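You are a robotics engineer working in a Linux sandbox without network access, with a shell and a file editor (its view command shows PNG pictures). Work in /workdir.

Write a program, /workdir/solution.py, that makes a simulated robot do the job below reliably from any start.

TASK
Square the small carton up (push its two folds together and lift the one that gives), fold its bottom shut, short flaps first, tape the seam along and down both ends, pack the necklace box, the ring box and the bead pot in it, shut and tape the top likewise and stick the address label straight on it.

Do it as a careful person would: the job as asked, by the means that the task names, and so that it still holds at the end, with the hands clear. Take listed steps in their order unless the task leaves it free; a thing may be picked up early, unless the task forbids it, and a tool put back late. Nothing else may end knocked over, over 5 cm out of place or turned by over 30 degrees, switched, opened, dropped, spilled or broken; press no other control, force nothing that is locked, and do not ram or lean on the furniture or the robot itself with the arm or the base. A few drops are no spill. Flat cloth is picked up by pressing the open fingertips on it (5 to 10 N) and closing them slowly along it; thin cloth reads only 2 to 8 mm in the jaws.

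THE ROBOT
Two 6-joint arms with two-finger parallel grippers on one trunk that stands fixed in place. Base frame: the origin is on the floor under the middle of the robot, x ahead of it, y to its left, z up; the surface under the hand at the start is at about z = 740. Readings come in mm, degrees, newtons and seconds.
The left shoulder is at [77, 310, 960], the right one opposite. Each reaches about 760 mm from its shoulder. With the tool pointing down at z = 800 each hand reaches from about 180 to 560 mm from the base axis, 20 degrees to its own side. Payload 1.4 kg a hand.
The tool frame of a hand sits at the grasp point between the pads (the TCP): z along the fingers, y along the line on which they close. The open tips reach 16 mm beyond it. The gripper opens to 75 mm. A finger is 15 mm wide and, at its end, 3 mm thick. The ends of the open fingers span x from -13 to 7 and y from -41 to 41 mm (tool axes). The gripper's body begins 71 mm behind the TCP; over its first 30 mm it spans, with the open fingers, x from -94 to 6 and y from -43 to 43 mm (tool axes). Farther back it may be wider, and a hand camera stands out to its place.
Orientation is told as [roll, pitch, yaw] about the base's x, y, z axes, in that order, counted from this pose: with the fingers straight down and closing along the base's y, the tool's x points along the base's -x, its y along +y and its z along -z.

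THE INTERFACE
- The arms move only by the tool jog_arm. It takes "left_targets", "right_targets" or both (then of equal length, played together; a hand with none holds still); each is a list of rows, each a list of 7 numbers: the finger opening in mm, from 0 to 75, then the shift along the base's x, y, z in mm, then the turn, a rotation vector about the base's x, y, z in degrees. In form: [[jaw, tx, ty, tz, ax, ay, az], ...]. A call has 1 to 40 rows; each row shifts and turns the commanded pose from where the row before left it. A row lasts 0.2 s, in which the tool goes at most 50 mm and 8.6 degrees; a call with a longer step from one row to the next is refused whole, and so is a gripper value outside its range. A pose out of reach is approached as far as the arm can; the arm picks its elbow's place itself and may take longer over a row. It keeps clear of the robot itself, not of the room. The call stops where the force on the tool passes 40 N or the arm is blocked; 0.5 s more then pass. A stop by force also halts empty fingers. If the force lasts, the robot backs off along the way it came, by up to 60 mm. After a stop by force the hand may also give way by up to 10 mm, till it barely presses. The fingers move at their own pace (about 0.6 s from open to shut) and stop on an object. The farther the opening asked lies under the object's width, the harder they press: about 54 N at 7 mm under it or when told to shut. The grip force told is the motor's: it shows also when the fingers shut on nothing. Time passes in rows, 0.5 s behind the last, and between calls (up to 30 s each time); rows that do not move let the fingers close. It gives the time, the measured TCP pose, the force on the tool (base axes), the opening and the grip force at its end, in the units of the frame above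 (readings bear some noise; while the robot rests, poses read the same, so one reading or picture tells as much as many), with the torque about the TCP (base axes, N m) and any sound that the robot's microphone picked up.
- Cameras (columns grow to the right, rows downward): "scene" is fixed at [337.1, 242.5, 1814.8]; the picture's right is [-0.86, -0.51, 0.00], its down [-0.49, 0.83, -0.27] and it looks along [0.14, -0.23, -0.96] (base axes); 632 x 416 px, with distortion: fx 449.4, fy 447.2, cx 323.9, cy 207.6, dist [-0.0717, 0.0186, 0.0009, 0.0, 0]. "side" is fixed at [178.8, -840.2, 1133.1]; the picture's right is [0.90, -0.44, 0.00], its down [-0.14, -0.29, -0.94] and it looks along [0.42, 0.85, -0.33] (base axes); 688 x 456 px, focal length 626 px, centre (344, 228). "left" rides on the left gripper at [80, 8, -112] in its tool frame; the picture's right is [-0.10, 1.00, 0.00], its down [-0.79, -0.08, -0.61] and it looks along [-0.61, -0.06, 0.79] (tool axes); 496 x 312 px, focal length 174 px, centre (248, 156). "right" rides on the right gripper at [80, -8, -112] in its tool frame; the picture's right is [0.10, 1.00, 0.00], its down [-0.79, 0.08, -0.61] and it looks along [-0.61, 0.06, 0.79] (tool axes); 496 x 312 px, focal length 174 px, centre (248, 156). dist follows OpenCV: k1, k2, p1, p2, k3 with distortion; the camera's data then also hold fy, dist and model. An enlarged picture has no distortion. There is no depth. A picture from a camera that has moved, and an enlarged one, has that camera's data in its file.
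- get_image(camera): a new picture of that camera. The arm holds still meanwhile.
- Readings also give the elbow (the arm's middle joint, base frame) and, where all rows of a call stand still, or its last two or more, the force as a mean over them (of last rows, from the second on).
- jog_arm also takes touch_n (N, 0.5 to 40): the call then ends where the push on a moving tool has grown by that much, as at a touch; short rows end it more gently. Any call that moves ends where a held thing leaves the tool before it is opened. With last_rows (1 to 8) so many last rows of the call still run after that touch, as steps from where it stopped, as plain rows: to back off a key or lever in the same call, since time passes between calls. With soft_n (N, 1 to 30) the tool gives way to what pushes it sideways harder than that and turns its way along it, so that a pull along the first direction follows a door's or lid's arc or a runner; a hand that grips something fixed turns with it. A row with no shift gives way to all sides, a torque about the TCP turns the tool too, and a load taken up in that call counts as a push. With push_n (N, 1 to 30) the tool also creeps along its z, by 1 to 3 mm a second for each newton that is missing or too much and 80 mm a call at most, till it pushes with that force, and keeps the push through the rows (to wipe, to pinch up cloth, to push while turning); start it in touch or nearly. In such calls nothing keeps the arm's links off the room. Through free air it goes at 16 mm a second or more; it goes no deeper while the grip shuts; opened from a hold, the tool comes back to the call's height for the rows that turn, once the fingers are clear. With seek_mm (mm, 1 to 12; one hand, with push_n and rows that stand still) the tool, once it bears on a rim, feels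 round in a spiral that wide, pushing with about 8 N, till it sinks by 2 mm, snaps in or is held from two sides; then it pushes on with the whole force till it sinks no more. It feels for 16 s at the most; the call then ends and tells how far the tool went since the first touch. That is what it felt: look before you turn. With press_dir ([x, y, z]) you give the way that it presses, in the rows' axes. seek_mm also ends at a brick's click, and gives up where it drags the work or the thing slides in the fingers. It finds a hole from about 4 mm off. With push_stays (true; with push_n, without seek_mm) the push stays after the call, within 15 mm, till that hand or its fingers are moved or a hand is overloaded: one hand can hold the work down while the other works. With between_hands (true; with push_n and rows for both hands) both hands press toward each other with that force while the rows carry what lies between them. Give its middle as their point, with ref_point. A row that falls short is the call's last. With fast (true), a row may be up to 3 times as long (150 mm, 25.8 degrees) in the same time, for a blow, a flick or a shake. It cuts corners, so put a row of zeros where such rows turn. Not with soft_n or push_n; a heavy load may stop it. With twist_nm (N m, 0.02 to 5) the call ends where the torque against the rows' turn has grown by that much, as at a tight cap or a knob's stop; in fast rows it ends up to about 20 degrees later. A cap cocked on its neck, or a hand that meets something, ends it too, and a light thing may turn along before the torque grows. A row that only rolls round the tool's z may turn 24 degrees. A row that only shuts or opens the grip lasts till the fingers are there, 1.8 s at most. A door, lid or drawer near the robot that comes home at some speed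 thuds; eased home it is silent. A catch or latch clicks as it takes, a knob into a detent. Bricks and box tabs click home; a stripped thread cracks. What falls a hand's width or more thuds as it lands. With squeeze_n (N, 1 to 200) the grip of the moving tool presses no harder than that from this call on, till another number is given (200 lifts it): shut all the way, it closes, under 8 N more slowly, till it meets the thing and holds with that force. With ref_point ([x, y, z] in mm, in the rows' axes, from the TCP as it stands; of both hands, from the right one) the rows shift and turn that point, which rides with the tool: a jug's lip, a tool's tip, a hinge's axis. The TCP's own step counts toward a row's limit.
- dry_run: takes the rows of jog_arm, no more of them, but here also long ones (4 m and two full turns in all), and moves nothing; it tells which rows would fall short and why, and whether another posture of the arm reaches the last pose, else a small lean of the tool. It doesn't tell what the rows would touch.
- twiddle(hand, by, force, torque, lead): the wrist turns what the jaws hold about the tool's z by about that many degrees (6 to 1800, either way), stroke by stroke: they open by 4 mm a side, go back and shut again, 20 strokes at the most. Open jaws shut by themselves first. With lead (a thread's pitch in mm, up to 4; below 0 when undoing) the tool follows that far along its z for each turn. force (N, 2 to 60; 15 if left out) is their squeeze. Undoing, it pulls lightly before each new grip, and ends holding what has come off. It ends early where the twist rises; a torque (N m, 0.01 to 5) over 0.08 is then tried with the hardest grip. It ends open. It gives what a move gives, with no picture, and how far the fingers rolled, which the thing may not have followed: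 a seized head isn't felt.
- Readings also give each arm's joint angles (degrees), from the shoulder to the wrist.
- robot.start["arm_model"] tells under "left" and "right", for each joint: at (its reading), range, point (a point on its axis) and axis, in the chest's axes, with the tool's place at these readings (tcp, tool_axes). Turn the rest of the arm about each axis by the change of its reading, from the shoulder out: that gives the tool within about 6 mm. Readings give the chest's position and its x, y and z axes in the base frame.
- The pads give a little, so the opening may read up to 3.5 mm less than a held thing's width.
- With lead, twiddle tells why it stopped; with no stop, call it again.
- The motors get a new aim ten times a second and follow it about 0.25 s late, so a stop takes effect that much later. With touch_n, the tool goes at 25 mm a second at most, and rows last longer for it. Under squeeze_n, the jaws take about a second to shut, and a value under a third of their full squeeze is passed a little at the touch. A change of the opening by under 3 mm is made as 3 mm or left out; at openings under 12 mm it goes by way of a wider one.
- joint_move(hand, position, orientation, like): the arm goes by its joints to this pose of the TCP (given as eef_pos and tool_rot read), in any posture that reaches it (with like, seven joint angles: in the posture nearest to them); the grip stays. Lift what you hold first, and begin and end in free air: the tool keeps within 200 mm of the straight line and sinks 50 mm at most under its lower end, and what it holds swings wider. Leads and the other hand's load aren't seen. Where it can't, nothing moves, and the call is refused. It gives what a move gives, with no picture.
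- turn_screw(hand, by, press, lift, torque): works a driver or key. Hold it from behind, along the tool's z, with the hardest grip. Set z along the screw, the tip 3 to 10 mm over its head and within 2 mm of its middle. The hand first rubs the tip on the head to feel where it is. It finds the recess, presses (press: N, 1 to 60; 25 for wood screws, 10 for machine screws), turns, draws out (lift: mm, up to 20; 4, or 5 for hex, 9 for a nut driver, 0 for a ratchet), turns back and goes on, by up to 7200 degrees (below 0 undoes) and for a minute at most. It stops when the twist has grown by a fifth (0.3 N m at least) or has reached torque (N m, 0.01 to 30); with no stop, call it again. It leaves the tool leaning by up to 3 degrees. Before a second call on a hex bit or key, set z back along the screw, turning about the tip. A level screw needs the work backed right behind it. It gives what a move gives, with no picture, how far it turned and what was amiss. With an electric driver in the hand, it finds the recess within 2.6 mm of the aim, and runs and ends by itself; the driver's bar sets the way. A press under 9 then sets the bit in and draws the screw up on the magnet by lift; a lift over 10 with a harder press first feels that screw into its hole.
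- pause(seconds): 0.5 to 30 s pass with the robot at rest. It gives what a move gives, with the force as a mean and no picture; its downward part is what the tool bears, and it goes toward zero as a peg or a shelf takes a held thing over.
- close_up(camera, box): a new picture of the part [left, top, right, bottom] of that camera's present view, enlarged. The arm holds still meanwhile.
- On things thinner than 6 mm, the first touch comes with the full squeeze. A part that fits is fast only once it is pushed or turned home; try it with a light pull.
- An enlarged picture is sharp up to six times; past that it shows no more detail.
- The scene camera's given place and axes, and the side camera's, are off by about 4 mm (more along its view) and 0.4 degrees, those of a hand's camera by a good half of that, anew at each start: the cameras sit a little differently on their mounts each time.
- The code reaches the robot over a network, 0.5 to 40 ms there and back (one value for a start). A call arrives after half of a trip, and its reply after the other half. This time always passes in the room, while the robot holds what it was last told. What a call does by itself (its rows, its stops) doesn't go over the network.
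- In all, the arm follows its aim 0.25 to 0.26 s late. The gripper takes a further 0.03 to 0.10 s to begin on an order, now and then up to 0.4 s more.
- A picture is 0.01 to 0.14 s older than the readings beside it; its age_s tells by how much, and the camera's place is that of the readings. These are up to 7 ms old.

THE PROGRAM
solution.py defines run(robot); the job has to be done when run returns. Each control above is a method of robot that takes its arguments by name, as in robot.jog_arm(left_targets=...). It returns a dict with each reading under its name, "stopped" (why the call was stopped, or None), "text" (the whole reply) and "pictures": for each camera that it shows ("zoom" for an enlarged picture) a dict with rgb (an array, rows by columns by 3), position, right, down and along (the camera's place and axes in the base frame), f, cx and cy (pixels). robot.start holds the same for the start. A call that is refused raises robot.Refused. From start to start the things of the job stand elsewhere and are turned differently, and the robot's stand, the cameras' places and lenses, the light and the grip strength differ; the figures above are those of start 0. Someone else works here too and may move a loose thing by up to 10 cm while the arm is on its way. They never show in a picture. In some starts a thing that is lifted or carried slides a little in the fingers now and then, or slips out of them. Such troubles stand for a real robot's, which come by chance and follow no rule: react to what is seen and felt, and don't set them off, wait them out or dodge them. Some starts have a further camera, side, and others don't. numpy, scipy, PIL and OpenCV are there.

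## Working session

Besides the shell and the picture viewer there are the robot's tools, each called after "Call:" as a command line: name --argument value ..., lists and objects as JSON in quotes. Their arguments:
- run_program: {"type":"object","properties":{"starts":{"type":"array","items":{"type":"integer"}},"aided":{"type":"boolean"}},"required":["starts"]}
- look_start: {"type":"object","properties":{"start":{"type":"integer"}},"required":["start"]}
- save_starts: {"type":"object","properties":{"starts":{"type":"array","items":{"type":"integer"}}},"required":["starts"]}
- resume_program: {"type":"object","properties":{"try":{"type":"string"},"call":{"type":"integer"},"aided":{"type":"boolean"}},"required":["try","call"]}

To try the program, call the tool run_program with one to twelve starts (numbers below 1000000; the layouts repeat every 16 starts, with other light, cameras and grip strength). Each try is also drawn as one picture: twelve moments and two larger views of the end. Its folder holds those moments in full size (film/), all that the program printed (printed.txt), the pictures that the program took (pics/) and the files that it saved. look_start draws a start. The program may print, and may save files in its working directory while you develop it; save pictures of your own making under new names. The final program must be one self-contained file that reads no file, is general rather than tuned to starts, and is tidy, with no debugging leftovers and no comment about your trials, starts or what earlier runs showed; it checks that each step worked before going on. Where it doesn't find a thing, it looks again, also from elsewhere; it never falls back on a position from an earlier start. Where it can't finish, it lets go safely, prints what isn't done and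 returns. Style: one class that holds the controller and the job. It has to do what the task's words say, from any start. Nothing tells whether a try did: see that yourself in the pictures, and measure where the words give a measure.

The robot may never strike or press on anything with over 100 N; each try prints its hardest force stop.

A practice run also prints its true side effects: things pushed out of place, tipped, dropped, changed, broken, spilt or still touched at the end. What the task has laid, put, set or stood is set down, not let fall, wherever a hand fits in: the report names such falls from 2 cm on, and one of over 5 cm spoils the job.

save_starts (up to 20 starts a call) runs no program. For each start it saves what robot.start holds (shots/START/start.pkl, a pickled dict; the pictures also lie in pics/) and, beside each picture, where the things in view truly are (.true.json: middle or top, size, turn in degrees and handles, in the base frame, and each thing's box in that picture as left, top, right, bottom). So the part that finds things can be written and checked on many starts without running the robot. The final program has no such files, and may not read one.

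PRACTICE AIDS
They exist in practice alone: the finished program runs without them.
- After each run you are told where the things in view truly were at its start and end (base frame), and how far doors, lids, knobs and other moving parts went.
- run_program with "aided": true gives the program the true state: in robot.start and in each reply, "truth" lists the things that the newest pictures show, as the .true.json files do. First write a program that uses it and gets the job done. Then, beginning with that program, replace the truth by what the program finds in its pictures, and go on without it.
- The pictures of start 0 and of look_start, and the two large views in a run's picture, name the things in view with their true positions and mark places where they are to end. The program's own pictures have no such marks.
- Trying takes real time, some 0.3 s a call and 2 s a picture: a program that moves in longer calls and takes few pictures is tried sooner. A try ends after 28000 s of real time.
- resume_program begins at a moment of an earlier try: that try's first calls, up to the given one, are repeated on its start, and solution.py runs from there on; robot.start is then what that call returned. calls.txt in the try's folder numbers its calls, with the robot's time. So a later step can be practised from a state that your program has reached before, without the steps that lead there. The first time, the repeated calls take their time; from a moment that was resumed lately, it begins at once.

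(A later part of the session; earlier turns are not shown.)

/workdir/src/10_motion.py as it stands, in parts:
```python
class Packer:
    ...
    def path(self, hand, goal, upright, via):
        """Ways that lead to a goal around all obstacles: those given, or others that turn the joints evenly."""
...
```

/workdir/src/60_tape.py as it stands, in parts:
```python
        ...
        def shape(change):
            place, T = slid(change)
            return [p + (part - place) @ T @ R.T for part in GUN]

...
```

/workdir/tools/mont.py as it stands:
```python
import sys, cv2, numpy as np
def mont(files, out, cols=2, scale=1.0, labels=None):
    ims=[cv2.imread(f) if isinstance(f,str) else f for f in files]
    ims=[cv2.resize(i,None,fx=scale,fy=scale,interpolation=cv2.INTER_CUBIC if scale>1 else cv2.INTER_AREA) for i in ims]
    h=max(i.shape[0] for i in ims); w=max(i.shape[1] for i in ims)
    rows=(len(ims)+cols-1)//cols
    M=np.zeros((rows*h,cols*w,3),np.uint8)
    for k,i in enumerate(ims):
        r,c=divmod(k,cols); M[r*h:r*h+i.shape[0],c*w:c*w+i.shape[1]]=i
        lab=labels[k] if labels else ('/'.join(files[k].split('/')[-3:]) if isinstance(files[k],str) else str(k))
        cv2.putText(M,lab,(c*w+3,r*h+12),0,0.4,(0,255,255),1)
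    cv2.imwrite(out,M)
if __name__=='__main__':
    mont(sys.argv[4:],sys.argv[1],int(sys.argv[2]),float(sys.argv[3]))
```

```bash
cd /workdir; R=runs/181_start; python3 - <<'E'
import sys,cv2
sys.path.insert(0,'tools')
from mont import mont
L=[(188,'198_zoom'),(188,'223_zoom'),(188,'248_zoom'),(188,'273_zoom'),
(188,'504_left'),(188,'516_zoom'),(192,'464_left'),(192,'476_zoom'),
(190,'134_zoom'),(190,'159_zoom'),(190,'619_zoom'),(190,'642_zoom'),
(197,'364_right'),(197,'377_zoom'),(197,'453_right'),(197,'466_zoom'),
(197,'563_zoom'),(197,'586_zoom'),(190,'138_zoom'),(190,'162_right')]
ims=[];lab=[]
for s,n in L:
    im=cv2.imread(f'runs/181_start{s}/pics/{n}.png')
    k=min(480/im.shape[1],330/im.shape[0])
    ims.append(cv2.resize(im,None,fx=k,fy=k,interpolation=cv2.INTER_AREA));lab.append(f'{s} {n}')
mont(ims,'view/slips.png',4,1.0,lab)
E
```

```text
(no output)
```

View /workdir/view/slips.png

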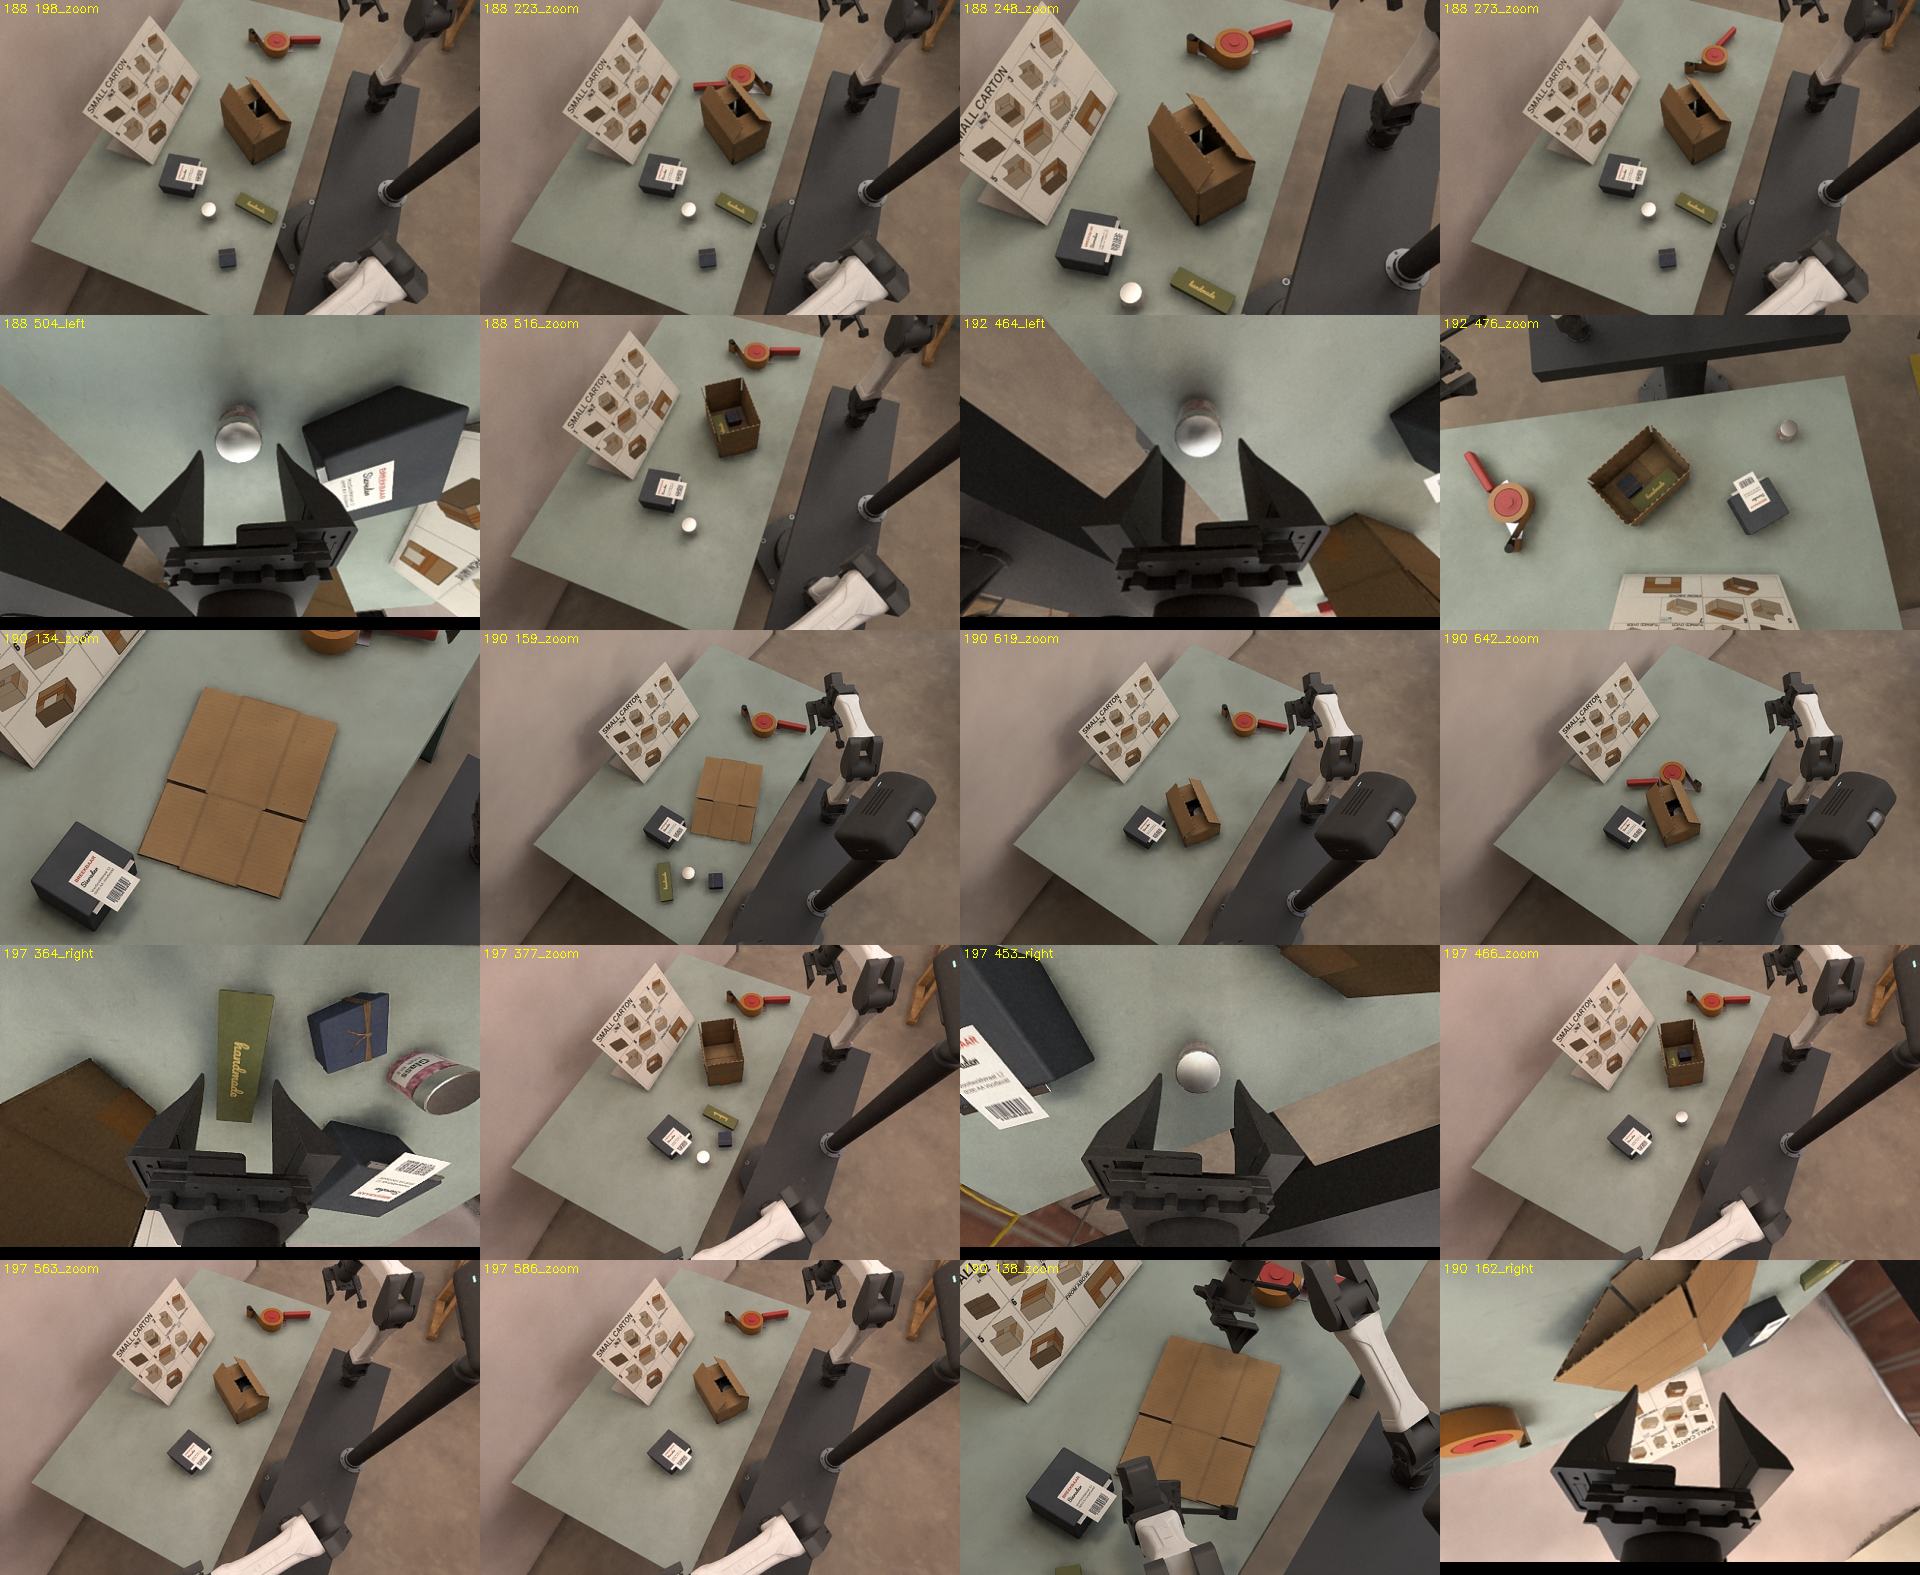

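```bash
cd /workdir; sed -n 2140,2240p solution.py
```

```text
        waiting = [name for name in GOODS if name not in self.packed]
        if not lower and self.in_the_way(WORK):
            return "put the goods aside", partial(self.clear_away, WORK)
        if tilt and skewed > 28:
            return "square the carton up", self.reopen
        if tilt or not (self.seams or len(flaps) < 4 or self.stands_at(folding)):
            return f"stand the carton with its {end} up", self.stand
        if self.seams == 2:
            off = self.poses["tape gun"] - self.gun_home
            if not self.labelled:
                return "stick the label on", self.stick_label
            if norm(off[:2]) > 25 or abs(nearest(off[2], 0)) > 15:
                return "put the tape gun back", partial(self.move_gun, lambda home: home)
            return None
        if self.seams and not lower:
            place, what, action = self.rolling, "roll the carton over", self.roll_over
        elif self.seams and waiting:
            place, what, action = folding, f"pack the {waiting[0]}", partial(self.pack, waiting[0])
        elif flaps:
            fold = self.fold_short if flaps[0] in SIDE else self.fold_long
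            place, what, action = folding, f"fold the {end}'s {flaps[0]} flap", partial(fold, flaps[0])
        else:
            place, what, action = TAPING, f"tape the {end}", self.tape
        if not self.stands_at(place):
            return f"slide the carton to where it can {what}", partial(self.slide, place)
        return what, action

    def review(self):
        """Park the hands and look where the loose things are now."""
        self.park(*sorted(SIDE, key=lambda hand: -self.way[hand].p[2]))
        if "carton" in self.poses:
            self.measure()
        view = self.overview()
        for name in (*GOODS, "tape gun"):
            for within in (0, 150) if name in self.poses else ():
                pose, misfit = self.locate(name, [view], self.poses[name], within, turns=None if name in GOODS else 45)
                if misfit < 0.35:
                    if norm((pose - self.poses[name])[:2]) > (8 if name in GOODS else 20):
                        self.know(name, pose)
                    break

    def back_off(self):
        """After a failure: draw the hands back from what they touch, and put down what they still carry."""
        for hand in SIDE:
            self.go(hand, self.shifted(hand), rest=8)
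            if self.strayed(hand):
                self.go(hand, self.shifted(hand, self.pose(hand)[0] - self.way[hand].p), speed=80)
            if not len(self.held[hand]) or hand in self.taken and self.width(hand) < 12:
                self.let_go(hand, min(max(self.way[hand].jaw, self.width(hand) + 20), 75))
            for step in [-self.way[hand].R[:, 2] * 50] * (hand not in self.taken) + [Z * 30] * 7:
                way = self.shifted(hand, step)
                if self.gap(self.hand_points(hand, *self.way[hand][:3]), self.things) < 15 and self.ease(hand, [way]) > 2:
                    self.go(hand, way, speed=80)
        for hand, (name, pose, way) in list(self.taken.items()):
            if name == "tape gun":
                self.lay_gun(pose)
            else:
                self.set_down(hand, name, pose, way)

    def attempt(self, action):
        """Do something; gives whether it went well. No fault may end the program while the hands are at work."""
        try:
            action()
            return True
        except Exception as trouble:
            print(f"trouble: {trouble}")
            return False

    def insist(self, action, remedy=lambda: None):
        """Try something up to three times, with a remedy after each failure; gives whether it worked."""
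        for _ in range(3):
            if self.attempt(action):
                return True
            self.attempt(remedy)
        return False

    def work(self):
        """Do step after step and look at the result of each; one that fails is begun anew, up to eight times."""
        tries, failures = Counter(), Counter()
        while step := self.next_step():
            what, action = step
            tries[what] += 1
            if tries[what] > 20 or failures[what] > 8:
                break
            self.former, self.retry = self.poses.get("carton"), failures[what]
            failed = not self.attempt(action)
            self.fussy = failed and not self.fussy
            if failed:
                failures[what] += 1
                self.insist(self.back_off)
            if self.surveyed and not self.insist(self.review, self.back_off):
                break
        for hand in SIDE:
            if len(self.held[hand]) and hand not in self.taken:
                self.attempt(partial(self.let_go, hand, 75))
        self.attempt(partial(self.park, *SIDE))
        print(f"Not done: {what}, and all that follows it." if step else "The carton is packed, taped and labelled.")


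def run(robot):
    Packer(robot).work()
```

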